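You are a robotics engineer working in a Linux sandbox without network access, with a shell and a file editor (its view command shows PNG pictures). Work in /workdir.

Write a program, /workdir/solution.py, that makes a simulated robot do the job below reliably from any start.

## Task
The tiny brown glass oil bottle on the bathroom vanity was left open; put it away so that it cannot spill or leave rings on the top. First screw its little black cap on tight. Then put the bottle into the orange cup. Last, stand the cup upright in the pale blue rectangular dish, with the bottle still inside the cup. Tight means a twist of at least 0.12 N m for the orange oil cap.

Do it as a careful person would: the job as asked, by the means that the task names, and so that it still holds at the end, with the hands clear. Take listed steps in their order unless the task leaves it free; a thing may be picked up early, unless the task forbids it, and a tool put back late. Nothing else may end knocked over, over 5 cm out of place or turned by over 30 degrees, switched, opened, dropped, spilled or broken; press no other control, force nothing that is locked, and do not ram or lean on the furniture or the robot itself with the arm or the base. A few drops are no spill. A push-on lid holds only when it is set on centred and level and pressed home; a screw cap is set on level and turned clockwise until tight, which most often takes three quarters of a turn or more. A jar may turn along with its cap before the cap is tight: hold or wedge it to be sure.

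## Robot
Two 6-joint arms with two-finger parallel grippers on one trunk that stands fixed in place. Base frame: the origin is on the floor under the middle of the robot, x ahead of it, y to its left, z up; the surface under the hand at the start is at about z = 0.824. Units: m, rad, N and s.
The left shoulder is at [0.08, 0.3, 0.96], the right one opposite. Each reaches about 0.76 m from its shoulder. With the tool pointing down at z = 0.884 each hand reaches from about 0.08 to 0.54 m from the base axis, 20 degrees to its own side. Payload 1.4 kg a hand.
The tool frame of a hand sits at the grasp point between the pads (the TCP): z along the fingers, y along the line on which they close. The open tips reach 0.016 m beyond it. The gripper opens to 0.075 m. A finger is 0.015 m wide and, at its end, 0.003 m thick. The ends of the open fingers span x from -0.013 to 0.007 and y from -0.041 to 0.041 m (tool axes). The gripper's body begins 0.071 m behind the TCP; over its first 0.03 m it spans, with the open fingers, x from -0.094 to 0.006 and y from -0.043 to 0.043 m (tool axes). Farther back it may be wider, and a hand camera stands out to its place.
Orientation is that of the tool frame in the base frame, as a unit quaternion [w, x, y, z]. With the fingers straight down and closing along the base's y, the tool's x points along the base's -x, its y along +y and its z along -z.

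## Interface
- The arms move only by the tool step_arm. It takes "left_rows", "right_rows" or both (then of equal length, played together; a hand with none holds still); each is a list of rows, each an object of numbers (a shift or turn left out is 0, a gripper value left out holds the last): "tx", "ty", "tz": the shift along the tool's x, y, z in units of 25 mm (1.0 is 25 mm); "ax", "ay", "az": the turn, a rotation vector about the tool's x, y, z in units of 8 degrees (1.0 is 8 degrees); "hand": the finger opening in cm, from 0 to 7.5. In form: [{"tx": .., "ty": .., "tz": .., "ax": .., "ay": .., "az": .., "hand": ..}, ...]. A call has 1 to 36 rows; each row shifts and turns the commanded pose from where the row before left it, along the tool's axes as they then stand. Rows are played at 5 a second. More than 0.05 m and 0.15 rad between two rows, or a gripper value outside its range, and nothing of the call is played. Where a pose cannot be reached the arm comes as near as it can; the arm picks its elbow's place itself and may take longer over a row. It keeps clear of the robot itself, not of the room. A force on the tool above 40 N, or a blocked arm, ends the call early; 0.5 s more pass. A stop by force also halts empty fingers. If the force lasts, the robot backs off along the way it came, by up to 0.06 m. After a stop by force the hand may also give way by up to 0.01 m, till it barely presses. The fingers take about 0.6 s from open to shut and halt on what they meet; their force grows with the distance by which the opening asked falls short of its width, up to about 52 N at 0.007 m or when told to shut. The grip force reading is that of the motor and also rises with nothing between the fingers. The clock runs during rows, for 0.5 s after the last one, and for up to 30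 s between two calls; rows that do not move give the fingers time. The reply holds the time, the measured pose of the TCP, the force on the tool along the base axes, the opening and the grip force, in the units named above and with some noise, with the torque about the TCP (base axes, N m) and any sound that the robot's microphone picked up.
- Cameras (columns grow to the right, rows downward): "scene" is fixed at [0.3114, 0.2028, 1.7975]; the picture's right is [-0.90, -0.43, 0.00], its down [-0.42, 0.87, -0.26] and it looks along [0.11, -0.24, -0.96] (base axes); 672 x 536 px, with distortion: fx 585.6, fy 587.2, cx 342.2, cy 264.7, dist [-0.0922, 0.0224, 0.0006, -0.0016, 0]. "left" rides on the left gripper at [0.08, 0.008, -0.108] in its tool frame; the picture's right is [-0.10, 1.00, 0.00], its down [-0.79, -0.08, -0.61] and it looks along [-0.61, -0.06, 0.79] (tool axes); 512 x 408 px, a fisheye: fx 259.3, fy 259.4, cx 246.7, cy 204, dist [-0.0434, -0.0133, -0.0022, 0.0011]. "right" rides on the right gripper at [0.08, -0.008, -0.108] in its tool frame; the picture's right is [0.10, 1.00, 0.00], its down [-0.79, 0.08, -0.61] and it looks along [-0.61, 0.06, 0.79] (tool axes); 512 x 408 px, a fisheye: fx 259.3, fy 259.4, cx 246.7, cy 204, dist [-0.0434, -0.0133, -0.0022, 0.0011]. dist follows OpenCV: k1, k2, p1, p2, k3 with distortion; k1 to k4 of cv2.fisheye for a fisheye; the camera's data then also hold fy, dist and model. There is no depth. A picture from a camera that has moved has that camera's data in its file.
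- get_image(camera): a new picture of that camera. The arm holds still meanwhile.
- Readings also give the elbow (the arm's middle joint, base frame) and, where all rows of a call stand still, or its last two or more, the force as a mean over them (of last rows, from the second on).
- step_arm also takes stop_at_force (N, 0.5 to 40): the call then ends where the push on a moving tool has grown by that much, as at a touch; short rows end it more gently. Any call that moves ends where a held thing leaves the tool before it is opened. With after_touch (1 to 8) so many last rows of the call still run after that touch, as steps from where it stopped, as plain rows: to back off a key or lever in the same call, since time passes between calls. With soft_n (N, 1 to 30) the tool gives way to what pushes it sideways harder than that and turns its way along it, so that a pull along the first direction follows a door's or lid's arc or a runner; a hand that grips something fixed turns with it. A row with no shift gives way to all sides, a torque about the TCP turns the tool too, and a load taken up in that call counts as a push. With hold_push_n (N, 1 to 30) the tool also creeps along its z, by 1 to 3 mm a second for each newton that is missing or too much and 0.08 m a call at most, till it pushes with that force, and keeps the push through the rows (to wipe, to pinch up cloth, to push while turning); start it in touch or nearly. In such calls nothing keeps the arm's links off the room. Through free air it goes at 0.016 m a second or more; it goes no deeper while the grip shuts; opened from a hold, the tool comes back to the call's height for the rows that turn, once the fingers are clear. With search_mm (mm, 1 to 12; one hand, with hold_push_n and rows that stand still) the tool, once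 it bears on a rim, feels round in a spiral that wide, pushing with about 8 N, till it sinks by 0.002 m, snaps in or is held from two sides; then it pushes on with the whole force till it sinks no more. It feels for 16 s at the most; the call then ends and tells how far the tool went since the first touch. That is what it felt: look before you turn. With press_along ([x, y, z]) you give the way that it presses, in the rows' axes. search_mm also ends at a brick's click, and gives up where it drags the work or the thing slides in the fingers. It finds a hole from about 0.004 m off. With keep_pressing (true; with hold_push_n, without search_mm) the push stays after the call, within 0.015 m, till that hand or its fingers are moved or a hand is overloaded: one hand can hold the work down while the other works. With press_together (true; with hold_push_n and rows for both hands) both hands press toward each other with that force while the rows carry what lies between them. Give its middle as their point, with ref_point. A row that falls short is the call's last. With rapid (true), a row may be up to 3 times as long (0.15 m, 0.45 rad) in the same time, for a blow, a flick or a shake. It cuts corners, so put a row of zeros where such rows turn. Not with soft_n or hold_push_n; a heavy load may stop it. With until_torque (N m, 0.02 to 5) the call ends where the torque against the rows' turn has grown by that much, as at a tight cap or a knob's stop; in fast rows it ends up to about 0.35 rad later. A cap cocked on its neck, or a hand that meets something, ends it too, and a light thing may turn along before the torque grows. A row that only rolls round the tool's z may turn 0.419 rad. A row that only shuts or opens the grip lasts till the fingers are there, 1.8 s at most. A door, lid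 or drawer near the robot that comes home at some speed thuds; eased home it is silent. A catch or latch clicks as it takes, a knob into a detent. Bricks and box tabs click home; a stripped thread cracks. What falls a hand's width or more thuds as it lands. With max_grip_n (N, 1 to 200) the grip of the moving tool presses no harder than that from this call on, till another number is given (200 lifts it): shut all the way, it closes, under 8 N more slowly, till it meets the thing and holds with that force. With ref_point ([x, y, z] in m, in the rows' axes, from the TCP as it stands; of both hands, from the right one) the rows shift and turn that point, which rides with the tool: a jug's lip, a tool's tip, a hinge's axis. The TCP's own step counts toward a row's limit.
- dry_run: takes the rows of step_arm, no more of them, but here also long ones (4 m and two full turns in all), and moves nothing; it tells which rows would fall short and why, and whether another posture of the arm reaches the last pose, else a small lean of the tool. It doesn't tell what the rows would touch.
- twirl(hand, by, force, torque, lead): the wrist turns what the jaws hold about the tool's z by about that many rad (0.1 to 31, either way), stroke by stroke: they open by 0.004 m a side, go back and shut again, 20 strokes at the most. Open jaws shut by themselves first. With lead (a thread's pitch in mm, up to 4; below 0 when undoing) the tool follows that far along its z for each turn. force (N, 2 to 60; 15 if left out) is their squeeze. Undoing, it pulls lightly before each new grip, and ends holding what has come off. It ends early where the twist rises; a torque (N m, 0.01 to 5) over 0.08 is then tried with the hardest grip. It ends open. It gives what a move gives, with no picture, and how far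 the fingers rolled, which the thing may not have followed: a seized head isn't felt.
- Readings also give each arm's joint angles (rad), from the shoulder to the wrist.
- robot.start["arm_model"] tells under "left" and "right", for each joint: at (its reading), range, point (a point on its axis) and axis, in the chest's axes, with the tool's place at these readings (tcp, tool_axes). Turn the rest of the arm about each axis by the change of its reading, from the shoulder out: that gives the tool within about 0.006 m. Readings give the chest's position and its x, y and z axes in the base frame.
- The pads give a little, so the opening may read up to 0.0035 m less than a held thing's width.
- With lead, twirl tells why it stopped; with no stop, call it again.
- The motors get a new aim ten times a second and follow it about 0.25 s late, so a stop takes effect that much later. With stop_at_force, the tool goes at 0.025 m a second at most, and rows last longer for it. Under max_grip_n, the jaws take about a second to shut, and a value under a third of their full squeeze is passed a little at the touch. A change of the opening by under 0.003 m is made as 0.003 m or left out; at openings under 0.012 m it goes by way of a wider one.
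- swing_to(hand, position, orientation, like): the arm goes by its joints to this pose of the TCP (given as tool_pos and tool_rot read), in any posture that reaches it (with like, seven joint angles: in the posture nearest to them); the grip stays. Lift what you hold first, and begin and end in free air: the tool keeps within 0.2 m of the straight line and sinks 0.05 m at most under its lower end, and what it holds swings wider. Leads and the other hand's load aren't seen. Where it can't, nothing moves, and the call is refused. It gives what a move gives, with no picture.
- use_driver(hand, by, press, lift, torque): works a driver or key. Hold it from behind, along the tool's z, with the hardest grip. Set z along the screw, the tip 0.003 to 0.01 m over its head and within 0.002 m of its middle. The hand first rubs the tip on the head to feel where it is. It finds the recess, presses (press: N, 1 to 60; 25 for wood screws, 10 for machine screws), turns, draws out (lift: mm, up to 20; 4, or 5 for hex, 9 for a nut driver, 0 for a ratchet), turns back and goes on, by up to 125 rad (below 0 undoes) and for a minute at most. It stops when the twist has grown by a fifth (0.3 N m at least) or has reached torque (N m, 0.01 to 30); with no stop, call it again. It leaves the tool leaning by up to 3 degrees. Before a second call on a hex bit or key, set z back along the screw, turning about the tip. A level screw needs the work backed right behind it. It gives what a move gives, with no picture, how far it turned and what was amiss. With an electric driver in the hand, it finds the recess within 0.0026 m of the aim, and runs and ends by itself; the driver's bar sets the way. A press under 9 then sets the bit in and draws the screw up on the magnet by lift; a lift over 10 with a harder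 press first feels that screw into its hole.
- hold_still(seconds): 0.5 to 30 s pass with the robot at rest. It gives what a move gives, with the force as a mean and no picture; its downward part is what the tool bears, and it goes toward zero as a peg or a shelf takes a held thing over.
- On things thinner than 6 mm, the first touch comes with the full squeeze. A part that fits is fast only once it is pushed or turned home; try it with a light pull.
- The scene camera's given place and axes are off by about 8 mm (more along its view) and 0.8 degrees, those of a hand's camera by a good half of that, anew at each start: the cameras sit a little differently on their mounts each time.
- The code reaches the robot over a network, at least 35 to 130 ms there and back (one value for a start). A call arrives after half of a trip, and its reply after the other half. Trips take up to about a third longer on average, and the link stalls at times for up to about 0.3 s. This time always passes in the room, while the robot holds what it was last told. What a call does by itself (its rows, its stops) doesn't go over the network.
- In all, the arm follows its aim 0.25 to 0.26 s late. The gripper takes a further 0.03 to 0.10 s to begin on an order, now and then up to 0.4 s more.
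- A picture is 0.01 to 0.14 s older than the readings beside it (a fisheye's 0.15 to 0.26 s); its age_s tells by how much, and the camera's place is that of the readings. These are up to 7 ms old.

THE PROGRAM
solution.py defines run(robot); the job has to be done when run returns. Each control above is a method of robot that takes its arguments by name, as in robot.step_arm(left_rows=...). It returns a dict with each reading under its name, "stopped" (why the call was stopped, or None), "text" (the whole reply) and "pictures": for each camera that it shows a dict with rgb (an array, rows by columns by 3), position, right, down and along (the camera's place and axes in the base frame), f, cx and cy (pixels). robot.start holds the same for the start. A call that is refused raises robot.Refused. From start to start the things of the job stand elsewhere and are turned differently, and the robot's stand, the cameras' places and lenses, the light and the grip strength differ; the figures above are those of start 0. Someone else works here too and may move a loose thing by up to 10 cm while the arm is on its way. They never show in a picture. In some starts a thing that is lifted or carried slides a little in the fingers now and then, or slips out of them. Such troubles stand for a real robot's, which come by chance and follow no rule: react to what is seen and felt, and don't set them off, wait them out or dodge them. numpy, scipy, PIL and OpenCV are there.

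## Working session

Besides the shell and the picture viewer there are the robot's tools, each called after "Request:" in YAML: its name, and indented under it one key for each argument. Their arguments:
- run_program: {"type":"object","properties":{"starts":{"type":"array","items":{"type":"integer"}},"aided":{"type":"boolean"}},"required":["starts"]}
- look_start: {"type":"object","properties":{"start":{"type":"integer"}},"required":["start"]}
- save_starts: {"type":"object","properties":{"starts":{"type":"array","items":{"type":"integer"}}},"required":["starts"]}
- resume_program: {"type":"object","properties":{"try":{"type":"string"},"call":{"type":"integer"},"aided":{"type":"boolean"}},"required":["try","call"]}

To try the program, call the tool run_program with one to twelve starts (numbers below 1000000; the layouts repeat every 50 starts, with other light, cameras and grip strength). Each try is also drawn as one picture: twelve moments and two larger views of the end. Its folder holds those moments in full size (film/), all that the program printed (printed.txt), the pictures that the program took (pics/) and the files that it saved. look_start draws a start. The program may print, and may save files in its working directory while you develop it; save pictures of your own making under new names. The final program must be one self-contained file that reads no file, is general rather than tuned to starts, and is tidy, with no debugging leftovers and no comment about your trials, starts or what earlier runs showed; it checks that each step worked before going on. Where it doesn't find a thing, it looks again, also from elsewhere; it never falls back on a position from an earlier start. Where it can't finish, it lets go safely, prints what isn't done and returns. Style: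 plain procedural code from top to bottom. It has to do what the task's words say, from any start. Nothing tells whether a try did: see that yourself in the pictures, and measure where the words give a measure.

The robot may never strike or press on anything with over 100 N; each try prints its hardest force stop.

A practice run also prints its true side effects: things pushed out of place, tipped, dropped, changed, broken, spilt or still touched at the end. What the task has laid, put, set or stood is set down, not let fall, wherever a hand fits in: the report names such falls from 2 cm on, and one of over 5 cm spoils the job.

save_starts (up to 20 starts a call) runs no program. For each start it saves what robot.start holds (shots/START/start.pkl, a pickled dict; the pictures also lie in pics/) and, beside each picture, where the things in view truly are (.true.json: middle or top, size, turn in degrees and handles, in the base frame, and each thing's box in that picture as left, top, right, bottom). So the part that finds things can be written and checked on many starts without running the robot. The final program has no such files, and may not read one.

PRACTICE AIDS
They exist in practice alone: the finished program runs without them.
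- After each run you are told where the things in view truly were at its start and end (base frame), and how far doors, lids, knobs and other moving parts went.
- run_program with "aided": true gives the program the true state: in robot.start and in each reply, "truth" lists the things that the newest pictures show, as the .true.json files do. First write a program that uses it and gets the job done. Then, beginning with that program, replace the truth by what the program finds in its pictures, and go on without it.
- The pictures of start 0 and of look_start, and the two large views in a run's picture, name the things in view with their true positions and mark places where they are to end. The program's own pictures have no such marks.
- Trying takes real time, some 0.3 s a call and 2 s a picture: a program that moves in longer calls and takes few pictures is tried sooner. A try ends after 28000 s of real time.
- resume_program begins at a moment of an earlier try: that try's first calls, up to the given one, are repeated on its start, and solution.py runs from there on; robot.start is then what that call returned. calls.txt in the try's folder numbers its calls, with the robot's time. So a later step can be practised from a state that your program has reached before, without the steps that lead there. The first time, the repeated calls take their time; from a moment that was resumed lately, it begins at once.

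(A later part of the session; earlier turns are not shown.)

```bash
cd /workdir; cat src/b_see.py src/c_move.py src/dev.py
```

```text
# ---------------------------------------------------------------- cameras

def stated_pose(picture):
    axes = np.array([picture["right"], picture["down"], picture["along"]]).T
    return np.array(picture["position"]), Rotation.from_matrix(axes).as_matrix()


def camera_pose(view, x=None):
    name = view["camera"]
    v = value(("camera", name), x)
    pose = compose(tool_pose(name, x), S["mount"][name]) if name in HANDS else stated_pose(view)
    return compose(pose, (v[:3], turn(v[3:])))


def project(view, camera, points):
    """Pixels of points given in the frame in which the camera has this pose."""
    v, k = (points - camera[0]) @ camera[1], view["dist"]
    if view["model"] == "fisheye":
        r = np.hypot(v[..., 0], v[..., 1]) + 1e-12
        angle = np.minimum(np.arctan2(r, v[..., 2]), 1.7)
        a2 = angle * angle
        scale = angle * (1 + a2 * (k[0] + a2 * (k[1] + a2 * (k[2] + a2 * k[3])))) / r
        u, w = v[..., 0] * scale, v[..., 1] * scale
    else:
        depth = np.maximum(v[..., 2], 0.02)
        a, b = v[..., 0] / depth, v[..., 1] / depth
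        r2 = np.minimum(a * a + b * b, 1.5)
        scale = 1 + r2 * (k[0] + r2 * (k[1] + r2 * k[4]))
        u = a * scale + 2 * k[2] * a * b + k[3] * (r2 + 2 * a * a)
        w = b * scale + k[2] * (r2 + 2 * b * b) + 2 * k[3] * a * b
    return np.stack([view["f"] * u + view["cx"], view["fy"] * w + view["cy"]], -1)


def take_view(camera):
    """A new picture, with its colours set against those of the vanity's top."""
    view = dict(S["robot"].get_image(camera=camera)["pictures"][camera], camera=camera)
    if camera in HANDS:
        S["read"][camera] = compose(stated_pose(view), inverse(S["mount"][camera]))
    view["raw"] = np.asarray(view["rgb"], np.float32)
    view["lit"] = cv2.erode((cv2.blur(view["raw"].max(2), (5, 5)) > 4).astype(np.uint8), np.ones((7, 7), np.uint8),
                            borderType=cv2.BORDER_CONSTANT, borderValue=0) > 0
    if camera not in S["white"]:
        S["white"][camera] = top_colour(view)
    view["colour"] = cv2.GaussianBlur(view["raw"], (0, 0), 0.6) / S["white"][camera]
    return view


def top_colour(view):
    """The tint of the bright, warm pixels, which are mostly the vanity's top."""
    pixels = cv2.blur(view["raw"], (5, 5))[::3, ::3].reshape(-1, 3)
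    pixels = pixels[(pixels.max(1) < 250) & (pixels[:, 0] > 1.04 * pixels[:, 2])]
    level = pixels.mean(1)
    colour = np.median(pixels[level > np.percentile(level, 80)], axis=0)
    return colour / colour.mean()


def sample(image, pixels):
    at = [pixels[..., 1], pixels[..., 0]]
    if image.ndim == 2:
        return map_coordinates(image, at, order=0)
    return np.stack([map_coordinates(image[..., c], at, order=1, mode="nearest") for c in range(3)], -1)


def ramp(v, low, high):
    return np.clip((v - low) / (high - low), 0, 1)


def likeness(name, colour):
    """How much a colour looks like that of this thing, from 0 to 1."""
    logs = np.log(colour + 10)
    red, yellow, level = logs[..., 0] - logs[..., 1], logs[..., 1] - logs[..., 2], colour.max(-1)
    if name == "cup":
        return ramp(red, 0.15, 0.3) * ramp(yellow, 0.2, 0.4) * ramp(level, 35, 65)
    if name == "dish":
        return ramp(-red, 0.03, 0.08) * ramp(-red - yellow, 0.08, 0.16) * ramp(level, 30, 60)
    if name == "bottle":
        return ramp(-level, -130, -90) * ramp(red, -0.1, 0.05)
    return ramp(-level, -120, -80) * ramp(-red, -0.35, -0.15)


def contrast(name, inside, outside):
    """How much these colours on either side of an edge look like the outline of this thing."""
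    if name in ("cup", "dish"):
        return likeness(name, inside) * (1 - likeness(name, outside))
    darker = np.log(outside.max(-1) + 10) - np.log(inside.max(-1) + 10)
    return likeness(name, inside) * ramp(darker, 0.15, 0.6)


# ---------------------------------------------------------------- outlines

def part_outline(corners, eye, step):
    """Points round the outline of a convex part seen from eye, and the way it runs at each."""
    forward = unit(corners.mean(0) - eye)
    across = unit(np.cross(forward, np.eye(3)[np.argmin(np.abs(forward))]))
    v = (corners - eye) @ np.array([across, np.cross(forward, across), forward]).T
    flat = v[:, :2] / np.maximum(v[:, 2:], 0.05 * np.linalg.norm(v, axis=1, keepdims=True))
    order = cv2.convexHull((flat * 1000).astype(np.float32), clockwise=False, returnPoints=False)[:, 0]
    order = np.r_[order, order[0]]
    lengths = np.arccos(np.clip((unit(v[order[1:]]) * unit(v[order[:-1]])).sum(1), -1, 1)) + 1e-9
    run = np.r_[0, np.cumsum(lengths)]
    at = np.linspace(0, run[-1], int(np.clip(run[-1] / step, 16, 240)), endpoint=False)
    points = np.stack([np.interp(at, run, corners[order, i]) for i in range(3)], 1)
    return points, unit(np.roll(points, -1, 0) - np.roll(points, 1, 0))


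def pixels_and_normals(view, camera, points, ways):
    pixels = project(view, camera, points)
    run = unit(project(view, camera, points + ways * 1e-4) - pixels)
    return pixels, np.stack([run[..., 1], -run[..., 0]], -1)


def shape_outline(view, camera, parts, step=1.5):
    """The outline of a shape in its own frame, in which the camera has this pose."""
    outlines = [part_outline(part, camera[0], step / view["f"]) for part in parts]
    if len(parts) > 1:
        polygons = [project(view, camera, points).astype(np.float32) for points, _ in outlines]
        for i, (points, ways) in enumerate(outlines):
            free = [all(cv2.pointPolygonTest(other, (float(u), float(v)), True) < -0.5
                        for j, other in enumerate(polygons) if j != i) for u, v in polygons[i]]
            outlines[i] = points[free], ways[free]
    return np.vstack([o[0] for o in outlines]), np.vstack([o[1] for o in outlines])


def paint(view, camera, parts):
    mask = np.zeros(view["lit"].shape, np.uint8)
    for part in parts:
        if ((part - camera[0]) @ camera[1][:, 2]).max() > 0.01:
            pixels = project(view, camera, part_outline(part, camera[0], 0.02)[0])
            cv2.fillPoly(mask, [np.round(np.clip(pixels, -2000, 2000)).astype(np.int32)], 1)
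    return mask


def grown(mask, by):
    return cv2.dilate(mask, cv2.getStructuringElement(cv2.MORPH_ELLIPSE, (2 * by + 1, 2 * by + 1))) > 0


def hands_mask(view, x=None):
    """The pixels that the hands cover."""
    camera, mask = camera_pose(view, x), ~view["lit"]
    for hand in HANDS:
        own = hand == view["camera"]
        parts = hand_shape(opening(hand))[:8 if own else None]
        mask = mask | grown(paint(view, compose(inverse(tool_pose(hand, x)), camera), parts), 2 if own else 4)
    return mask


def clear_pixels(view, name, x=None, hands=None):
    """Where the outline of this thing, or of the fingers, can show."""
    camera = camera_pose(view, x)
    hidden = hands_mask(view, x) if hands is None else hands
    if name == "fingers":
        hidden = ~view["lit"]
    for other in S["known"] - {name, "dish"}:
        pose = thing_pose(other, x)
        both_dark = other != "cup" and name in ("cap", "bottle", "fingers")
        nearer = name in S["known"] and (flat_distance(pose[0], camera[0])
                                         < flat_distance(thing_pose(name, x)[0], camera[0]))
        if both_dark or nearer or (name == "cap" and name not in S["known"]):
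            hidden = hidden | grown(paint(view, compose(inverse(pose), camera), SHAPES[other]), 2)
    return (~hidden).astype(np.uint8)


def finger_outline(hand):
    points, ways = [], []
    for side in (-1, 1):
        edge = (FINGER_EDGE + [0, opening(hand) / 2, 0]) * [1, side, 1]
        for a, b, n in zip(edge, edge[1:], (8, 10, 3, 2, 14, 14)):
            points += [a + (b - a) * (i + 0.5) / n for i in range(n)]
            ways += [unit(b - a) * side] * n
    return np.array(points), np.array(ways)


def seen_from(view, name, x=None):
    """The camera's pose in the frame of a thing, or in that of its own tool for the fingers."""
    frame = tool_pose(view["camera"], x) if name == "fingers" else thing_pose(name, x)
    return compose(inverse(frame), camera_pose(view, x))


def outline_of(view, name, camera):
    return finger_outline(view["camera"]) if name == "fingers" else shape_outline(view, camera, SHAPES[name])


def pixel_slopes(view, camera, points):
    """How the pixels of these points move as the camera shifts and turns."""
    pixels = project(view, camera, points)
    return np.stack([(project(view, (camera[0] + e[:3], turn(e[3:]) @ camera[1]), points) - pixels) / 1e-6
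                     for e in np.eye(6) * 1e-6], -1)


def outline_score(view, name, pixels, normals, clear):
    """The share of the visible outline that the picture bears out, and the share that is visible."""
    gap = 2.5 if name in ("cup", "dish") else 1.6
    visible = sample(clear, pixels).astype(float)
    fits = contrast(name, sample(view["colour"], pixels - gap * normals), sample(view["colour"], pixels + gap * normals))
    return (fits * visible).sum(-1) / np.maximum(visible.sum(-1), 0.3 * pixels.shape[-2]), visible.mean(-1)


def find_edges(view, name, pixels, normals, reach):
    """How far along each normal the thing's edge lies, and how sure that is."""
    steps = np.arange(-reach - 2, reach + 2.01, 0.5)
    along = pixels[:, None] + normals[:, None] * steps[:, None]
    raw, colour = sample(view["raw"], along), sample(view["colour"], along)
    slope = np.linalg.norm(raw[:, 2:] - raw[:, :-2], axis=2)
    fits = contrast(name, colour[:, :-8], colour[:, 8:])
    best = np.argmax(slope[:, 3:-3] * fits * np.exp(-0.5 * (steps[4:-4] / reach) ** 2), axis=1)
    rows = np.arange(len(best))
    near = best[:, None] + np.arange(7)
    peak = slope[rows, best + 3]
    weights = np.maximum(slope[rows[:, None], near] - 0.3 * peak[:, None], 0) + 1e-9
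    return (weights * steps[near + 1]).sum(1) / weights.sum(1), fits[rows, best] * ramp(peak, 4, 25)


def rough_match(view, name, J, x, P, clear):
    """Slides the outline over the picture, as far as it is in doubt, and pulls x to the best fit."""
    camera = seen_from(view, name, x)
    points, ways = outline_of(view, name, camera)
    keep = slice(None, None, max(1, len(points) // 60))
    pixels, normals = pixels_and_normals(view, camera, points[keep], ways[keep])
    if not sample(clear, pixels).any():
        return x, P
    moves = pixel_slopes(view, camera, points[keep]) @ J
    middle = pixels - pixels.mean(0)
    H = np.vstack([moves.mean(0), np.einsum("ij,ijk->k", middle, moves) / (middle ** 2).sum()])
    spread = np.sqrt(np.diag(H @ P @ H.T))
    size = np.sqrt((middle ** 2).sum(1).mean())
    spans = np.minimum(3.5 * spread * [1, 1, size] + [3, 3, 0], [60, 60, 0.25 * size])
    grids = [np.arange(-(span // 1.5), span // 1.5 + 1) * 1.5 for span in spans]
    tries = np.stack(np.meshgrid(*grids), -1).reshape(-1, 3) / [1, 1, size]
    scores = np.concatenate([outline_score(view, name, pixels + part[:, None, :2] + middle * part[:, None, 2:],
                                           normals, clear)[0] for part in np.array_split(tries, len(tries) // 3000 + 1)])
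    scores -= 0.006 * ((tries / (spread + [1, 1, 1 / size])) ** 2).sum(1)
    if scores.max() < 0.25:
        return x, P
    gain = P @ H.T @ np.linalg.inv(H @ P @ H.T + np.diag([1.0, 1.0, 2 / size ** 2]))
    return x + gain @ tries[np.argmax(scores)], P - gain @ H @ P


def fit_outlines(view, names, J):
    """The belief that best explains the edges of these things, and how well each of them fits."""
    x, P, n = S["x"], S["P"], len(S["x"])
    for name in names:
        x, P = rough_match(view, name, J[name], x, P, clear_pixels(view, name, x))
    slack = np.tile([0.25, 0.2, 0.2], len(names))
    prior = np.diag(np.r_[np.zeros(n), slack ** -2.0])
    prior[:n, :n] = np.linalg.inv(S["P"])
    state, mean = np.r_[x, 0 * slack], np.r_[S["x"], 0 * slack]
    for reach in (4, 3, 2, 2):
        hands = hands_mask(view, state[:n])
        rows, offsets, weights, shares = [], [], [], []
        for i, name in enumerate(names):
            camera = seen_from(view, name, state[:n])
            points, ways = outline_of(view, name, camera)
            pixels, normals = pixels_and_normals(view, camera, points, ways)
            visible = sample(clear_pixels(view, name, state[:n], hands), pixels)
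            offset, sure = find_edges(view, name, pixels, normals, reach)
            A = np.zeros((len(points), len(state)))
            A[:, :n] = np.einsum("ij,ijk->ik", normals, pixel_slopes(view, camera, points)) @ J[name]
            A[:, n + 3 * i:n + 3 * i + 3] = np.c_[np.ones(len(points)), normals]
            rows.append(A)
            offsets.append(offset - A[:, n:] @ state[n:])
            weights.append(visible * sure ** 2 * min(0.5, 40 / len(points)) / (1.2 if name == "dish" else 0.35) ** 2)
            shares.append((visible, sure))
        A, offset, weight = np.vstack(rows), np.concatenate(offsets), np.concatenate(weights)
        step = np.zeros(len(state))
        for tolerance in (0.6, 0.4, 0.3, 0.3, 0.3):
            w = weight / (1 + ((offset - A @ step) / (tolerance * reach)) ** 2) ** 2
            information = prior + A.T @ (A * w[:, None])
            step = np.linalg.solve(information, A.T @ (w * offset) - prior @ (state - mean))
        state = state + step
    fits = {}
    for name, A, offset, (visible, sure) in zip(names, rows, offsets, shares):
        good = visible * (sure > 0.3) * (np.abs(offset - A @ step) < (1.8 if name == "dish" else 1.0))
        fits[name] = good.sum() / max(visible.sum(), 1), visible.mean()
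    return state[:n], np.linalg.inv(information)[:n, :n], fits


LEAST_FIT = {"fingers": 0.3, "cup": 0.55, "bottle": 0.35, "cap": 0.55, "dish": 0.35}


def study(view):
    """Corrects the belief by one picture. For each thing in view it tells whether it is where it was thought."""
    names = ["fingers"] if view["camera"] in HANDS else []
    for name in ("cup", "bottle", "cap", "dish"):
        if name in S["known"]:
            camera = seen_from(view, name)
            pixels = project(view, camera, outline_of(view, name, camera)[0])
            if sample(clear_pixels(view, name), pixels).mean() > 0.25:
                names.append(name)
    J = {name: slopes(lambda x: seen_from(view, name, x)) for name in names}
    found = {}
    while names:
        x, P, fits = fit_outlines(view, names, J)
        worst = min(names, key=lambda name: fits[name][0] / LEAST_FIT[name] * (fits[name][1] > 0.2))
        if fits[worst][0] >= LEAST_FIT[worst] and fits[worst][1] > 0.2:
            S["x"], S["P"] = x, (P + P.T) / 2
            break
        if fits[worst][1] > 0.2:
            found[worst] = False
        names.remove(worst)
    found.update({name: True for name in names})
    return found


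def look(camera):
    return study(take_view(camera))


# ---------------------------------------------------------------- moving

def take_reply(reply):
    S["now"] = reply
    for hand in HANDS:
        S["read"][hand] = read_pose(hand)
        note_posture(hand)
    return reply


def rows_through(start, poses, step, swing):
    rows = []
    for pose in poses:
        d = difference(pose, start)
        n = int(max(np.linalg.norm(d[:3]) / step, np.linalg.norm(d[3:]) / swing)) + 1
        for i in range(n):
            R = between(start, pose, i / n)[1]
            numbers = np.r_[d[:3] @ R / 0.025, d[3:] @ R / (8 * DEG)] / n
            rows.append(dict(zip(("tx", "ty", "tz", "ax", "ay", "az"), map(float, numbers))))
        start = pose
    return rows


def command(hand, aims, step=0.025, swing=0.12, **options):
    """Leads the commanded pose through these aims. Tells why it ended early, if it did."""
    rows = rows_through(S["aim"][hand], aims, step, swing)
    S["aim"][hand] = aims[-1]
    for i in range(0, len(rows), 36):
        reply = take_reply(S["robot"].step_arm(**{hand + "_rows": rows[i:i + 36]}, **options))
        if reply["stopped"]:
            S["aim"][hand] = read_pose(hand)
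            return reply["stopped"]
    return None


def go(hand, *poses, **options):
    """Moves the tool through these true poses."""
    return command(hand, [as_read(hand, pose) for pose in poses], **options)


def settle(hand, pose, within=0.8 * MM, tries=6):
    """Nudges the command until the tool truly is at this pose."""
    for _ in range(tries):
        error = difference(pose, tool_pose(hand))
        if np.linalg.norm(error[:3]) < within and np.linalg.norm(error[3:]) < 0.6 * DEG:
            return True
        aim = S["aim"][hand]
        if command(hand, [(aim[0] + 0.8 * error[:3], turn(0.7 * error[3:]) @ aim[1])], step=0.004):
            break
    return False


def set_fingers(hand, width, force=None):
    options = {} if force is None else {"max_grip_n": force}
    rows = [{"hand": float(np.clip(width, 0, 0.075) * 100)}] + [{}] * 2
    take_reply(S["robot"].step_arm(**{hand + "_rows": rows}, **options))


def tool_at(point, axes, grip=(0, 0, 0)):
    """The tool's pose with these axes that brings its point grip to this point."""
    return point - axes @ np.asarray(grip, float), axes




# ======== DEV ONLY
import pickle as _pk, time as _time, traceback as _tb
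np.set_printoptions(precision=2,suppress=True,linewidth=220)
DEV={'log':[],'truth':{},'n':0,'save':True}
TN={'orange oil cap':'cap','orange oil bottle':'bottle','orange cup':'cup','soap dish':'dish'}
class _Rec:
    def __init__(s,r): s.r=r; s.start=r.start; s.Refused=r.Refused; DEV['log']=[('start',{},r.start)]; DEV['truth']={}; DEV['n']=0; s.note(r.start)
    def note(s,r):
        for t in r.get('truth',[]) or []:
            if t['name'] in TN: DEV['truth'][TN[t['name']]]=t
    def __getattr__(s,name):
        def f(**k):
            r=getattr(s.r,name)(**k); s.note(r)
            if 'truth' in r: r=dict(r,truth=[t for t in r['truth'] if t['name'] in TN])
            DEV['log'].append((name,k,r))
            if name!='dry_run':
                ex=[l for l in r.get('text','').split('\n') if not l.startswith(('time','left_','right_','chest','taken','left joints allow','right joints allow'))]
                if r.get('stopped') or ex: print('   !!',len(DEV['log'])-1,name,r.get('stopped'),ex)
            return r
        return f
def overlay(view,sc=2):
    im=cv2.resize(np.asarray(view['rgb'])[...,::-1].copy(),None,fx=sc,fy=sc,interpolation=cv2.INTER_CUBIC)
    for name in (['fingers'] if view['camera'] in HANDS else [])+sorted(S['known']):
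        cam=seen_from(view,name); px=project(view,cam,outline_of(view,name,cam)[0]); vis=sample(clear_pixels(view,name),px)
        for u,v in zip(px,vis):
            x,y=((u+.5)*sc-.5).round().astype(int)
            if 0<=x<im.shape[1] and 0<=y<im.shape[0]: im[y,x]=(0,255,0) if v else (255,0,255)
    return im
_fit=fit_outlines
def fit_outlines(view,names,J):
    o=_fit(view,names,J); view.setdefault('fits',{}).update(o[2]); return o
def terr(name):
    t=DEV['truth'].get(name)
    if not t or name not in S['known']: return ''
    p,R=thing_pose(name); c=p+R[:,2]*{'cap':.008,'bottle':.0295,'cup':.0425,'dish':.01}[name]
    return f"{name}{((c-t['centre'])*1e3).round(1)}t{np.degrees(np.arccos(R[2,2])):.0f}/{t['tilt']}"
_study=study
def study(view):
    t=_time.process_time(); o=_study(view); DEV['n']+=1
    print(f" pic{DEV['n']} {view['camera']}",' '.join(f"{k}:{v[0]:.2f}/{v[1]:.2f}"+('' if o.get(k) else '!') for k,v in view.get('fits',{}).items()),'|',' '.join(terr(n) for n in SHAPES),f'{_time.process_time()-t:.1f}s')
    if DEV['save']: cv2.imwrite(f"o{DEV['n']:03d}.jpg",overlay(view),[cv2.IMWRITE_JPEG_QUALITY,92])
    return o
def tr(tag=''):
    T=DEV['truth']; print('  T',tag,S['now']['time'],' '.join(f"{n}{[round(v*1e3) for v in T[n]['centre']]}y{T[n]['yaw']:.0f}t{T[n]['tilt']}" for n in('cap','bottle','cup') if n in T))
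def st(h,tag=''):
    n=S['now']; print('  ',tag,h,'p',tool_pose(h)[0]*1e3,'lag',difference(S['aim'][h],read_pose(h))*np.r_[[1e3]*3,[57.3]*3],'F',n[h+'_wrist_force'],'T',n[h+'_ft_torque'],'w',n[h+'_width'],n[h+'_finger_force'])
_run=run
def run(robot):
    try: _run(_Rec(robot))
    finally: _pk.dump(DEV['log'],open('log.pkl','wb'))
```

```bash
cd /workdir; cat exp/x0.py exp/x1.py; cat runs/005_start12/printed.txt | cut -c1-220; ls runs runs/005_start12
```

```text
def view_pose(hand,target,az,tilt,dist,drop=0.25):
    R=leaning(az,tilt); d=unit(R@turn([0,-0.66+drop,0])@UP)
    return target-d*dist-R@np.array([.08,0,-.108]),R
def prelude(robot):
    begin(robot)
    for h in HANDS: go(h,shifted(tool_pose(h),[0,0,.09]))
    go('left',(np.array([.36,.27,.99]),leaning(-10*DEG,20*DEG))); go('right',(np.array([.28,-.27,.99]),leaning(10*DEG,15*DEG)))
    for n,t in DEV['truth'].items(): stand_at(n,np.array(t['centre']),.002,t['yaw']*DEG)
    look('scene')
    for h,n,az,tilt,d in [('left','cup',-25,25,.25),('left','bottle',-50,20,.24),('left','cup',-40,50,.24)]:
        go(h,view_pose(h,place_of(n)+UP*.03,az*DEG,tilt*DEG,d)); look(h)
    go('left',(np.array([.42,.27,.99]),leaning(-10*DEG,30*DEG)))
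    for h,n,az,tilt,d in [('right','bottle',40,15,.22),('right','bottle',20,40,.24),('right','bottle',45,45,.2)]:
        go(h,view_pose(h,place_of(n)+UP*.03,az*DEG,tilt*DEG,d)); look(h)
def pick_cap(tilt=40,az=-15,force=20):
    h='left'; R=leaning(az*DEG,tilt*DEG)
    g=lambda up:tool_at(place_of('cap')+UP*(.0125+up),R,[0,0,.008])
    set_fingers(h,.04)
    go(h,g(.1),g(.05)); look(h)
    go(h,g(.015),step=.01); settle(h,g(.015)); look(h)
    go(h,g(.0),step=.005); settle(h,g(0)); look(h); settle(h,g(0)); st(h,'at cap')
    set_fingers(h,0,force); st(h,'shut'); tr()
    hand_over('cap',h); loosen('cap',[.001,.002,.001,.02,.02,.001]); look(h)
    go(h,shifted(tool_pose(h),UP*.03),step=.008); look(h); st(h,'up'); tr()
def cap_to(point,axis=UP,az=None):
    h=S['holder']['cap']; T=tool_pose(h); c=thing_pose('cap')
    w=np.cross(c[1][:,2],axis); T2=turned_about(T,c[0],w)
    if az is not None: T2=turned_about(T2,c[0],UP*(az-bearing(-T2[1][:,0]+T2[1][:,2])))
    return shifted(T2,point-c[0])
def rel():
    c=thing_pose('cap');b=thing_pose('bottle'); r=compose(inverse(b),c)
    print('   rel',r[0]*1e3,'tilt',r[1][:2,2]/DEG,'bottle tilt',b[1][:2,2]/DEG)
def run(robot):
    prelude(robot)
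    pick_cap()
    h='left'; b=place_of('bottle'); az=bearing(b-shoulder(h))
    go(h,shifted(tool_pose(h),UP*.09))
    go('right',view_pose('right',b+UP*.055,50*DEG,50*DEG,.24,0.1)); look('right')
    go(h,cap_to(b+UP*.12,az=az+30*DEG),cap_to(b+UP*.075,az=az+30*DEG)); look(h); look('right'); rel(); tr()
    for up in [.066,.063]:
        settle(h,cap_to(place_of('bottle')+UP*up),.0005); look(h); look('right'); rel(); tr(); st(h)
    for i in range(12):
        command(h,[shifted(S['aim'][h],-UP*.0015)]); st(h); rel(); tr()
    look(h); look('right'); rel()
    for i in range(6):
        command(h,[turned_about(S['aim'][h],S['aim'][h][0]+S['aim'][h][1][:,2]*.008,-UP*12*DEG)],swing=.06); st(h); tr()
    look(h); look('right'); rel()
    set_fingers(h,.035); tr(); hand_over('cap',None)
    go(h,shifted(tool_pose(h),UP*.04),step=.008); look(h); look('right'); rel(); tr()
 pic1 scene cup:0.71/1.00 bottle:0.67/1.00 cap:1.00/1.00 dish:0.64/1.00 | cap[0.4 1.7 0. ]t0/0 bottle[-0.7 -0.5  0.5]t0/0 cup[ 0.2  0.3 -0.5]t0/0 dish[-0.1 -1.7  0. ]t0/0 0.3s
 pic2 left fingers:1.00/1.00 cup:0.72/1.00 bottle:0.83/1.00 cap:1.00/1.00 dish:0.30/1.00! | cap[-0.4  1.3 -0. ]t0/0 bottle[-0.9 -0.3  0.5]t0/0 cup[ 0.1  0.3 -0.5]t0/0 dish[-0.2 -1.6  0. ]t0/0 4.4s
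 pic3 left fingers:0.94/1.00 cup:0.86/1.00 bottle:0.57/1.00 cap:1.00/1.00 dish:0.52/0.85 | cap[-1.1  1.3 -0. ]t0/0 bottle[-0.4 -0.8  0.5]t0/0 cup[-0.5  0.2 -0.5]t0/0 dish[ 0.4 -1.6  0. ]t0/0 0.2s
 pic4 left fingers:0.85/1.00 cup:0.93/1.00 bottle:0.91/1.00 cap:1.00/1.00 dish:0.58/0.74 | cap[-1.2  1.1 -0.1]t0/0 bottle[-0.1 -0.9  0.5]t0/0 cup[-0.4  0.1 -0.4]t0/0 dish[ 0.6 -1.7  0. ]t0/0 0.2s
 pic5 right fingers:1.00/1.00 cup:0.98/1.00 bottle:0.54/0.98 dish:0.53/1.00 | cap[-1.3  0.9 -0.1]t0/0 bottle[-0.2 -1.2  0.4]t0/0 cup[-0.6 -0.1 -0.4]t0/0 dish[ 0.2 -1.8  0. ]t0/0 1.8s
 pic6 right fingers:1.00/1.00 cup:1.00/0.92 bottle:0.68/1.00 cap:1.00/0.38 dish:0.49/1.00 | cap[-1.4  0.8 -0.1]t0/0 bottle[-0.3 -1.2  0.5]t0/0 cup[-0.7 -0.2 -0.4]t0/0 dish[ 0.1 -1.8 -0. ]t0/0 0.2s
 pic7 right fingers:0.86/1.00 cup:1.00/0.79 bottle:0.73/1.00 dish:0.41/0.77 | cap[-1.3  0.6 -0.1]t0/0 bottle[-0.5 -1.1  0.5]t0/0 cup[-0.7 -0.3 -0.4]t0/0 dish[-0.2 -1.6  0. ]t0/0 0.2s
 pic8 left fingers:0.88/1.00 cap:1.00/0.88 | cap[-2.1  0.9 -0.1]t0/0 bottle[-0.8 -1.2  0.4]t0/0 cup[-1.2 -0.2 -0.4]t0/0 dish[-0.2 -1.7  0. ]t0/0 0.1s
 pic9 left fingers:0.87/1.00 cap:1.00/0.80 | cap[-2.4  0.9 -0.1]t0/0 bottle[-0.8 -1.3  0.5]t0/0 cup[-1.2 -0.2 -0.4]t0/0 dish[-0.1 -1.7  0. ]t0/0 0.1s
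 pic10 left fingers:0.90/1.00 cap:1.00/0.72 | cap[-2.5  0.9 -0.1]t0/0 bottle[-0.8 -1.3  0.5]t0/0 cup[-1.3 -0.2 -0.4]t0/0 dish[-0.1 -1.7  0. ]t0/0 0.1s
   at cap left p [636.13 207.42 847.38] lag [-2.82 -0.08 -5.43  0.03  0.53 -0.25] F [3.9, -0.4, 1.7] T [0.01, 0.08, 0.0] w 0.0399 0.2
   shut left p [635.57 207.35 844.59] lag [-2.42  0.12 -2.63  0.06  0.56  0.02] F [-1.2, -0.1, 0.0] T [-0.04, -0.01, -0.01] w 0.0182 19.7
  T  48.9 cap[643, 204, 837]y-45t0 bottle[388, -2, 858]y43t0 cup[503, 81, 872]y-47t0
 pic11 left fingers:0.72/0.77 | cap[-3.1  1.9  0.7]t0/0 bottle[-0.8 -1.3  0.5]t0/0 cup[-1.3 -0.2 -0.4]t0/0 dish[-0.1 -1.7  0. ]t0/0 0.1s
 pic12 left fingers:0.76/0.84 cap:1.00/0.48 | cap[-2.1  2.2  0.9]t2/1 bottle[-0.8 -1.3  0.5]t0/0 cup[-1.3 -0.2 -0.4]t0/0 dish[-0.1 -1.7  0. ]t0/0 0.1s
   up left p [632.85 208.61 862.7 ] lag [ 2.22 -0.36 13.08 -0.22 -1.05  0.01] F [6.8, -1.6, -2.1] T [-0.01, -0.09, -0.01] w 0.0182 20.1
  T  50.8 cap[640, 205, 854]y-45t1 bottle[388, -2, 858]y43t0 cup[503, 81, 872]y-47t0
 pic13 right fingers:1.00/0.99 cup:1.00/0.77 bottle:0.70/1.00 dish:0.46/1.00 | cap[-3.4  1.6 -1.9]t2/2 bottle[-1.  -1.   0.5]t0/0 cup[-1.3 -0.2 -0.4]t0/0 dish[-0.7 -1.4  0. ]t0/0 0.2s
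 pic14 left fingers:0.73/0.84 cup:0.95/1.00 bottle:0.56/0.99 cap:0.85/0.44 dish:0.29/0.96! | cap[-2.7 -0.7  2.4]t1/1 bottle[-0.9 -1.2  0.5]t0/0 cup[-1.3 -0.5 -0.5]t0/0 dish[-0.5 -1.6  0. ]t0/0 0.3s
 pic15 right fingers:1.00/0.99 cup:1.00/0.65 bottle:0.64/1.00 dish:0.47/1.00 | cap[-2.7 -0.6  2.3]t1/1 bottle[-0.9 -1.1  0.5]t0/0 cup[-1.3 -0.4 -0.5]t0/0 dish[-0.5 -1.5  0. ]t0/0 0.2s
   rel [ 1.9  -1.42 81.33] tilt [0.5  0.62] bottle tilt [-0.12  0.02]
  T  58.0 cap[392, -2, 916]y-43t1 bottle[388, -2, 858]y43t0 cup[503, 81, 872]y-47t0
 pic16 left fingers:0.71/0.84 cup:0.95/1.00 bottle:0.47/0.92 cap:0.80/0.32 dish:0.35/1.00! | cap[-2.5 -0.8  2.2]t0/1 bottle[-0.8 -1.1  0.5]t0/0 cup[-1.2 -0.5 -0.5]t0/0 dish[-0.5 -1.5  0. ]t0/0 0.3s
 pic17 right fingers:1.00/0.98 cup:1.00/0.57 bottle:0.62/0.97 dish:0.45/1.00 | cap[-2.5 -0.7  2.2]t0/1 bottle[-0.9 -1.1  0.5]t0/0 cup[-1.2 -0.5 -0.5]t0/0 dish[-0.5 -1.5  0. ]t0/0 0.2s
   rel [-0.18  0.68 65.16] tilt [ 0.11 -0.32] bottle tilt [-0.11  0.03]
  T  64.5 cap[389, -2, 900]y-43t1 bottle[388, -2, 858]y43t0 cup[503, 81, 872]y-47t0
    left p [381.08  -1.45 909.73] lag [-0.24 -0.33 -2.02  0.9   0.13 -0.11] F [-1.5, 2.8, -1.0] T [-0.04, 0.0, -0.04] w 0.0182 19.8
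 pic18 left fingers:0.72/0.84 cup:0.96/1.00 bottle:0.45/0.91 cap:0.78/0.29 dish:0.39/1.00 | cap[-2.6 -0.9  2.5]t0/1 bottle[-0.9 -1.1  0.5]t0/0 cup[-1.2 -0.4 -0.5]t0/0 dish[-0.6 -1.5  0. ]t0/0 0.2s
 pic19 right fingers:1.00/0.93 cup:1.00/0.56 bottle:0.57/0.91 dish:0.45/1.00 | cap[-2.6 -0.8  2.5]t0/1 bottle[-0.9 -1.   0.5]t0/0 cup[-1.2 -0.4 -0.5]t0/0 dish[-0.6 -1.5  0. ]t0/0 0.2s
   rel [-0.31 -0.83 63.55] tilt [-0.06 -0.15] bottle tilt [-0.1   0.04]
  T  70.3 cap[390, -3, 898]y-43t1 bottle[388, -2, 858]y43t0 cup[503, 81, 872]y-47t0
    left p [382.02  -2.56 908.05] lag [-1.88  1.1  -0.32  0.27 -0.12 -0.14] F [1.0, -0.7, 0.8] T [0.01, 0.05, -0.01] w 0.0182 19.7
    left p [381.4   -1.74 905.81] lag [-0.58  0.3  -0.32  0.16 -0.15 -0.2 ] F [1.8, -1.7, 0.6] T [-0.01, 0.03, 0.01] w 0.0182 19.9
   rel [-0.16  0.23 61.3 ] tilt [-0.07 -0.28] bottle tilt [-0.1   0.04]
  T  71.8 cap[389, -3, 897]y-43t1 bottle[388, -2, 858]y43t0 cup[503, 81, 872]y-47t0
    left p [381.61  -2.03 905.81] lag [-0.78  0.6  -1.82  0.17 -0.11 -0.18] F [3.3, -3.2, 1.7] T [0.05, 0.08, -0.05] w 0.0182 19.7
   rel [-0.22 -0.13 61.3 ] tilt [-0.09 -0.25] bottle tilt [-0.1   0.04]
  T  72.7 cap[389, -3, 897]y-43t1 bottle[388, -2, 858]y43t0 cup[503, 81, 872]y-47t0
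    left p [381.28  -1.46 904.01] lag [-0.38  0.   -1.42  0.13 -0.11 -0.08] F [0.7, -1.4, 1.3] T [0.0, 0.04, -0.05] w 0.0182 19.3
   rel [-0.04  0.51 59.5 ] tilt [-0.13 -0.26] bottle tilt [-0.1   0.04]
  T  73.5 cap[389, -2, 895]y-43t1 bottle[388, -2, 858]y43t0 cup[503, 81, 872]y-47t0
    left p [381.79  -1.63 903.62] lag [-1.58 -0.6  -2.52  0.22 -0.01 -0.29] F [2.2, -3.9, 1.2] T [0.02, 0.01, 0.03] w 0.0182 19.6
   rel [ 0.2  -0.01 59.13] tilt [-0.12 -0.12] bottle tilt [-0.1   0.04]
  T  74.4 cap[389, -2, 895]y-43t1 bottle[388, -2, 858]y43t0 cup[503, 81, 872]y-47t0
    left p [381.38  -1.66 902.28] lag [-0.38  0.2  -2.62  0.29 -0.02 -0.15] F [1.2, -1.5, 1.6] T [0.06, 0.07, 0.01] w 0.0182 19.9
   rel [-0.12  0.25 57.79] tilt [-0.08 -0.07] bottle tilt [-0.1   0.04]
  T  75.3 cap[389, -2, 894]y-43t1 bottle[388, -2, 858]y43t0 cup[503, 81, 872]y-47t0
    left p [381.64  -1.92 902.57] lag [-0.88  0.2  -4.42  0.34  0.08 -0.26] F [-0.7, 0.4, 1.1] T [-0.01, 0.03, -0.01] w 0.0182 20.4
   rel [-0.11 -0.15 58.09] tilt [-0.11  0.04] bottle tilt [-0.1   0.04]
  T  76.1 cap[389, -3, 894]y-43t1 bottle[388, -2, 858]y43t0 cup[503, 81, 872]y-47t0
    left p [381.46  -1.96 901.41] lag [-0.68  0.2  -4.72  0.47  0.22 -0.21] F [0.5, -0.2, 1.7] T [0.02, 0.06, -0.05] w 0.0182 19.2
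   rel [-0.27 -0.09 56.94] tilt [-0.11  0.23] bottle tilt [-0.1   0.04]
  T  76.9 cap[389, -2, 893]y-43t1 bottle[388, -2, 858]y43t0 cup[503, 81, 872]y-47t0
    left p [381.77  -2.27 899.95] lag [-0.98  0.5  -4.72  0.43  0.22 -0.1 ] F [-0.7, 0.5, 1.3] T [0.04, 0.03, -0.02] w 0.0182 19.8
   rel [-0.27 -0.53 55.48] tilt [-0.15  0.21] bottle tilt [-0.1   0.04]
  T  77.8 cap[389, -3, 891]y-43t1 bottle[390, -3, 859]y43t1 cup[503, 81, 872]y-47t0
    left p [381.7   -2.17 899.08] lag [-0.88  0.4  -5.32  0.36  0.23 -0.25] F [1.6, -1.0, 3.2] T [0.05, 0.1, -0.03] w 0.0182 19.6
   rel [-0.23 -0.4  54.61] tilt [-0.2   0.17] bottle tilt [-0.1   0.04]
  T  78.6 cap[389, -3, 890]y-43t1 bottle[390, -3, 859]y43t1 cup[503, 81, 872]y-47t0
    left p [382.15  -2.37 898.98] lag [-1.78  0.1  -6.72  0.52  0.32 -0.32] F [-2.0, 1.7, 3.4] T [0.07, 0.19, -0.01] w 0.0182 19.7
   rel [-0.07 -0.91 54.52] tilt [-0.15  0.35] bottle tilt [-0.1   0.04]
  T  79.4 cap[390, -3, 890]y-43t1 bottle[390, -3, 859]y43t1 cup[503, 81, 872]y-47t0
    left p [382.7   -2.89 898.77] lag [-1.58  1.4  -8.02  0.73  0.54 -0.12] F [0.6, -0.3, 6.5] T [0.14, 0.23, -0.07] w 0.0182 19.6
   rel [-0.05 -1.75 54.34] tilt [-0.17  0.66] bottle tilt [-0.1   0.04]
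  T  80.2 cap[390, -3, 890]y-43t2 bottle[391, -4, 859]y43t1 cup[503, 81, 872]y-47t0
    left p [383.62  -3.15 898.86] lag [-2.68  1.5  -9.62  0.74  0.65 -0.13] F [-2.0, 1.4, 3.9] T [0.07, 0.18, 0.01] w 0.0182 19.7
   rel [ 0.44 -2.6  54.44] tilt [-0.25  0.75] bottle tilt [-0.1   0.04]
  T  81.2 cap[391, -4, 890]y-43t2 bottle[391, -4, 859]y43t1 cup[503, 81, 872]y-47t0
 pic20 left fingers:0.72/0.84 cup:0.87/1.00 bottle:0.41/0.80 dish:0.22/1.00! | cap[-1.5  0.2  1.5]t1/2 bottle[-3.9  1.  -0.5]t0/1 cup[-1.3 -0.4 -0.5]t0/0 dish[-0.6 -1.5  0. ]t0/0 0.2s
 pic21 right fingers:0.99/1.00 cup:0.97/0.56 bottle:0.05/0.82! dish:0.46/1.00 | cap[-1.6  0.2  1.5]t1/2 bottle[-3.9  1.  -0.5]t0/1 cup[-1.3 -0.4 -0.5]t0/0 dish[-0.7 -1.4  0. ]t0/0 0.2s
   rel [ 1.19 -2.39 54.46] tilt [-0.23  0.69] bottle tilt [-0.09  0.06]
    left p [385.87  -7.07 898.6 ] lag [-5.9   5.45 -9.82  1.29  1.57 -0.28] F [2.1, -4.2, 3.0] T [0.1, 0.13, 0.1] w 0.0182 19.5
  T  83.5 cap[393, -9, 890]y-55t3 bottle[394, -10, 859]y31t2 cup[503, 81, 872]y-47t0
    left p [386.39  -8.28 898.84] lag [ -6.21   7.69 -10.12   1.83   1.87  -0.16] F [3.6, -4.0, 3.9] T [0.04, 0.18, 0.11] w 0.0182 19.9
  T  84.9 cap[393, -11, 891]y-67t3 bottle[394, -12, 859]y19t3 cup[503, 81, 872]y-47t0
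    left p [386.    -8.31 898.84] lag [ -5.44   8.68 -10.22   2.21   2.09   0.02] F [-0.3, -1.7, 1.1] T [-0.07, -0.03, 0.09] w 0.0182 19.8
  T  86.3 cap[391, -13, 891]y-79t3 bottle[392, -14, 859]y8t3 cup[503, 81, 872]y-47t0
    left p [384.99  -4.21 898.9 ] lag [ -3.72   5.4  -10.32   1.86   1.8   -0.18] F [-1.1, -0.4, 1.2] T [-0.03, -0.06, 0.11] w 0.0182 18.9
  T  87.7 cap[389, -9, 891]y-91t3 bottle[390, -10, 859]y-4t3 cup[503, 81, 872]y-47t0
    left p [384.56  -3.37 898.93] lag [ -2.49   5.32 -10.12   1.85   1.74   0.17] F [-3.0, 1.4, 0.9] T [-0.02, -0.05, 0.06] w 0.0182 19.6
  T  89.2 cap[387, -9, 890]y-103t2 bottle[388, -10, 859]y-16t2 cup[503, 81, 872]y-47t0
    left p [384.79  -3.16 898.93] lag [-1.8   5.71 -9.82  1.62  1.16  0.3 ] F [-5.4, 1.8, 0.7] T [-0.02, -0.03, 0.12] w 0.0182 19.5
  T  90.6 cap[386, -9, 890]y-115t2 bottle[386, -10, 859]y-28t2 cup[503, 81, 872]y-47t0
 pic22 left fingers:0.80/0.84 cup:0.88/0.35 bottle:0.27/0.83! cap:0.81/0.29 dish:0.49/0.64 | cap[-1.7  0.5  1.8]t2/2 bottle[ 1.   7.  -0.5]t0/2 cup[-1.4 -0.4 -0.5]t0/0 dish[-0.7 -1.4  0. ]t0/0 0.3s
 pic23 right fingers:0.96/1.00 cup:0.97/0.55 bottle:0.20/0.81! dish:0.46/1.00 | cap[-1.7  0.5  1.8]t2/2 bottle[ 1.   7.  -0.5]t0/2 cup[-1.4 -0.4 -0.5]t0/0 dish[-0.8 -1.4  0. ]t0/0 0.2s
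   rel [-5.97 -2.2  54.81] tilt [1.04 1.36] bottle tilt [-0.09  0.06]
  T  93.4 cap[387, -11, 890]y-115t0 bottle[387, -11, 858]y-28t0 cup[503, 81, 872]y-47t0
 pic24 left fingers:0.82/0.96 cup:0.86/0.35 bottle:0.21/0.80! cap:0.85/0.72 dish:0.55/0.82 | cap[-1.8  1.5  1.8]t2/0 bottle[-0.   8.1  0.5]t0/0 cup[-1.5 -0.3 -0.4]t0/0 dish[-0.8 -1.3  0. ]t0/0 0.3s
 pic25 right fingers:0.97/1.00 cup:0.96/0.65 bottle:0.08/0.81! cap:1.00/0.65 dish:0.46/1.00 | cap[-0.9  0.1  1.1]t2/0 bottle[0.2 8.3 0.5]t0/0 cup[-1.2 -0.3 -0.4]t0/0 dish[-0.7 -1.1  0. ]t0/0 0.3s
   rel [-6.72 -5.37 54.04] tilt [1.58 1.83] bottle tilt [-0.1   0.04]
  T  95.4 cap[387, -11, 890]y-115t0 bottle[387, -11, 858]y-28t0 cup[503, 81, 872]y-47t0
runs:
003_start0
004_start12
005_start12

runs/005_start12:
calls.txt
film
film.png
log.pkl
o001.jpg
o002.jpg
o003.jpg
o004.jpg
o005.jpg
o006.jpg
o007.jpg
o008.jpg
o009.jpg
o010.jpg
o011.jpg
o012.jpg
o013.jpg
o014.jpg
o015.jpg
o016.jpg
o017.jpg
o018.jpg
o019.jpg
o020.jpg
o021.jpg
o022.jpg
o023.jpg
o024.jpg
o025.jpg
pics
printed.txt
solution.py
```

```bash
cd /workdir; python3 tools/mont.py /tmp/m.png 2 0.6 runs/005_start12/o001.jpg runs/005_start12/o017.jpg runs/005_start12/o016.jpg runs/005_start12/o025.jpg; cat tools/mont.py; cat tools/kin.py; ls shots/0 shots/0/pics; python3 - <<'E'
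import json
print(json.dumps(json.load(open('/workdir/shots/0/pics/000_scene.true.json')))[:2500])
E
```

```text
import sys,cv2,numpy as np
def mont(ims,cols,out,scale=1.0):
    ims=[cv2.resize(i,None,fx=scale,fy=scale,interpolation=cv2.INTER_AREA if scale<1 else cv2.INTER_CUBIC) for i in ims]
    h=max(i.shape[0] for i in ims);w=max(i.shape[1] for i in ims)
    rows=(len(ims)+cols-1)//cols
    M=np.zeros((rows*h,cols*w,3),np.uint8)
    for k,i in enumerate(ims):
        M[k//cols*h:k//cols*h+i.shape[0],k%cols*w:k%cols*w+i.shape[1]]=i
    cv2.imwrite(out,M)
if __name__=='__main__':
    out=sys.argv[1];cols=int(sys.argv[2]);sc=float(sys.argv[3])
    ims=[]
    for f in sys.argv[4:]:
        i=cv2.imread(f); cv2.putText(i,f[-30:],(5,15),0,0.5,(0,255,255),1); ims.append(i)
    mont(ims,cols,out,sc)
import numpy as np,pickle
from scipy.spatial.transform import Rotation as Rot
from scipy.optimize import least_squares
def rotv(v): return Rot.from_rotvec(v).as_matrix()
class Arm:
    def __init__(s,start,side):
        m=start['arm_model'][side]; k=[0,1,3,4,5,6]
        s.at=np.array(m['at'])[k]; s.rng=np.array(m['range'])[k]; s.pt=np.array(m['point'])[k]; s.ax=np.array(m['axis'])[k]
        s.ax/=np.linalg.norm(s.ax,axis=1)[:,None]
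        s.tcp=np.array(m['tcp']); s.R=np.array(m['tool_axes']).T; s.c=np.array(start['chest position'])
    def fk(s,q,full=False):
        R=np.eye(3);t=np.zeros(3);P=[];A=[]
        for i in range(6):
            P.append(R@s.pt[i]+t+s.c);A.append(R@s.ax[i])
            Ri=rotv(s.ax[i]*(q[i]-s.at[i])); t=t+R@(s.pt[i]-Ri@s.pt[i]); R=R@Ri
        if full: return R@s.tcp+t+s.c,R@s.R,np.array(P),np.array(A)
        return R@s.tcp+t+s.c,R@s.R
    def ik(s,p,R,q0=None,n=60):
        q=s.at.copy() if q0 is None else np.array(q0,float)
        for it in range(n):
            pp,RR,P,A=s.fk(q,True)
            e=np.r_[p-pp,0.2*Rot.from_matrix(R@RR.T).as_rotvec()]
            if np.linalg.norm(e)<1e-5: break
            J=np.vstack([np.cross(A,pp-P).T,0.2*A.T])
            d=J.T@np.linalg.solve(J@J.T+1e-5*np.eye(6),e)
            d*=min(1,0.4/np.abs(d).max())
            q=np.clip(q+d,s.rng[:,0],s.rng[:,1])
        return q,np.linalg.norm(e)
def tool(az,tilt,roll=0):
    # z points along azimuth az, tilted from straight down by tilt
    R0=np.diag([-1.,1,-1])
    return rotv([0,0,az])@rotv([0,-tilt,0])@R0@rotv([0,0,roll])
shots/0:
pics
start.pkl

shots/0/pics:
000_left.json
000_left.png
000_left.true.json
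000_right.json
000_right.png
000_right.true.json
000_scene.json
000_scene.png
000_scene.true.json
{"time_s": 0.0, "things": [{"name": "orange oil bottle", "centre": [0.431, -0.066, 0.858], "size": [0.028, 0.028, 0.059], "yaw": -34.0, "tilt": 0, "foot_top_z": [0.829, 0.888], "box": [327, 230, 343, 253]}, {"name": "orange cup", "centre": [0.508, 0.092, 0.872], "size": [0.068, 0.066, 0.085], "yaw": -11.0, "tilt": 0, "foot_top_z": [0.829, 0.914], "box": [224, 276, 269, 325]}, {"name": "soap dish", "centre": [0.441, -0.208, 0.839], "size": [0.13, 0.09, 0.02], "yaw": -143.0, "tilt": 0, "foot_top_z": [0.829, 0.849], "box": [324, 152, 405, 203]}, {"name": "curling iron switch", "centre": [0.429, -0.347, 0.866], "handles": [[0.429, -0.347, 0.868]], "moves": "slides", "axis": [0.71, -0.71, 0.0], "now": 0.0, "shut_open": [0.0, 0.012], "box": [398, 102, 407, 109]}, {"name": "curling iron", "centre": [0.473, -0.391, 0.843], "size": [0.303, 0.037, 0.037], "yaw": -45.0, "tilt": 0, "foot_top_z": [0.824, 0.861], "box": [356, 17, 422, 156]}, {"name": "water spray trigger", "centre": [0.572, -0.31, 0.96], "handles": [[0.568, -0.308, 0.952]], "moves": "turns", "axis": [-0.5, -0.87, 0.0], "pivot": [0.579, -0.314, 0.988], "now": -0.0, "shut_open": [0.0, 22.0], "box": [317, 53, 325, 64]}, {"name": "hair dryer cord", "centre": [0.397, -0.437, 0.927], "corners": [[0.672, -0.32, 1.136], [0.106, -0.55, 0.967], [0.117, -0.581, 0.987], [0.681, -0.334, 1.142]], "top_z": 1.142, "box": [298, -18, 639, 101]}, {"name": "curling iron cord", "centre": [0.489, -0.341, 0.719], "corners": [[0.679, -0.329, 1.064], [0.332, -0.242, 0.779], [0.332, -0.243, 0.767], [0.568, -0.425, 0.692]], "top_z": 1.066, "box": [260, -18, 427, 216]}, {"name": "curling iron clamp", "centre": [0.506, -0.424, 0.861], "handles": [[0.47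, -0.388, 0.878]], "moves": "turns", "axis": [-0.71, -0.71, 0.0], "pivot": [0.489, -0.407, 0.857], "now": -0.0, "shut_open": [0.0, 20.0], "box": [362, 25, 377, 41]}, {"name": "water spray bottle", "centre": [0.601, -0.327, 0.917], "size": [0.087, 0.096, 0.177], "yaw": -120.0, "tilt": 0, "foot_top_z": [0.829, 1.006], "box": [288, 13, 330, 106]}, {"name": "orange oil cap", "centre": [0.608, 0.17, 0.837], "size": [0.019, 0.019, 0.016], "yaw": -45.0, "tilt": 0, "foot_top_z": [0.829, 0.845], "box": [170, 317, 183, 330]}, {"name": "glass ring dish", "centre": [0.417, -0.481, 0.985], "size": [0.084, 0.082, 0.029], "yaw": -45.0, "tilt": 0, "foot_top_z": [0.97, 0.999], "box": [428, -17, 476, 29]}, {"name": "fuchsia lipstick", "centre": [0.343, -0.484, 0.995], "size": [0.021, 0.021, 0.05], "yaw
```

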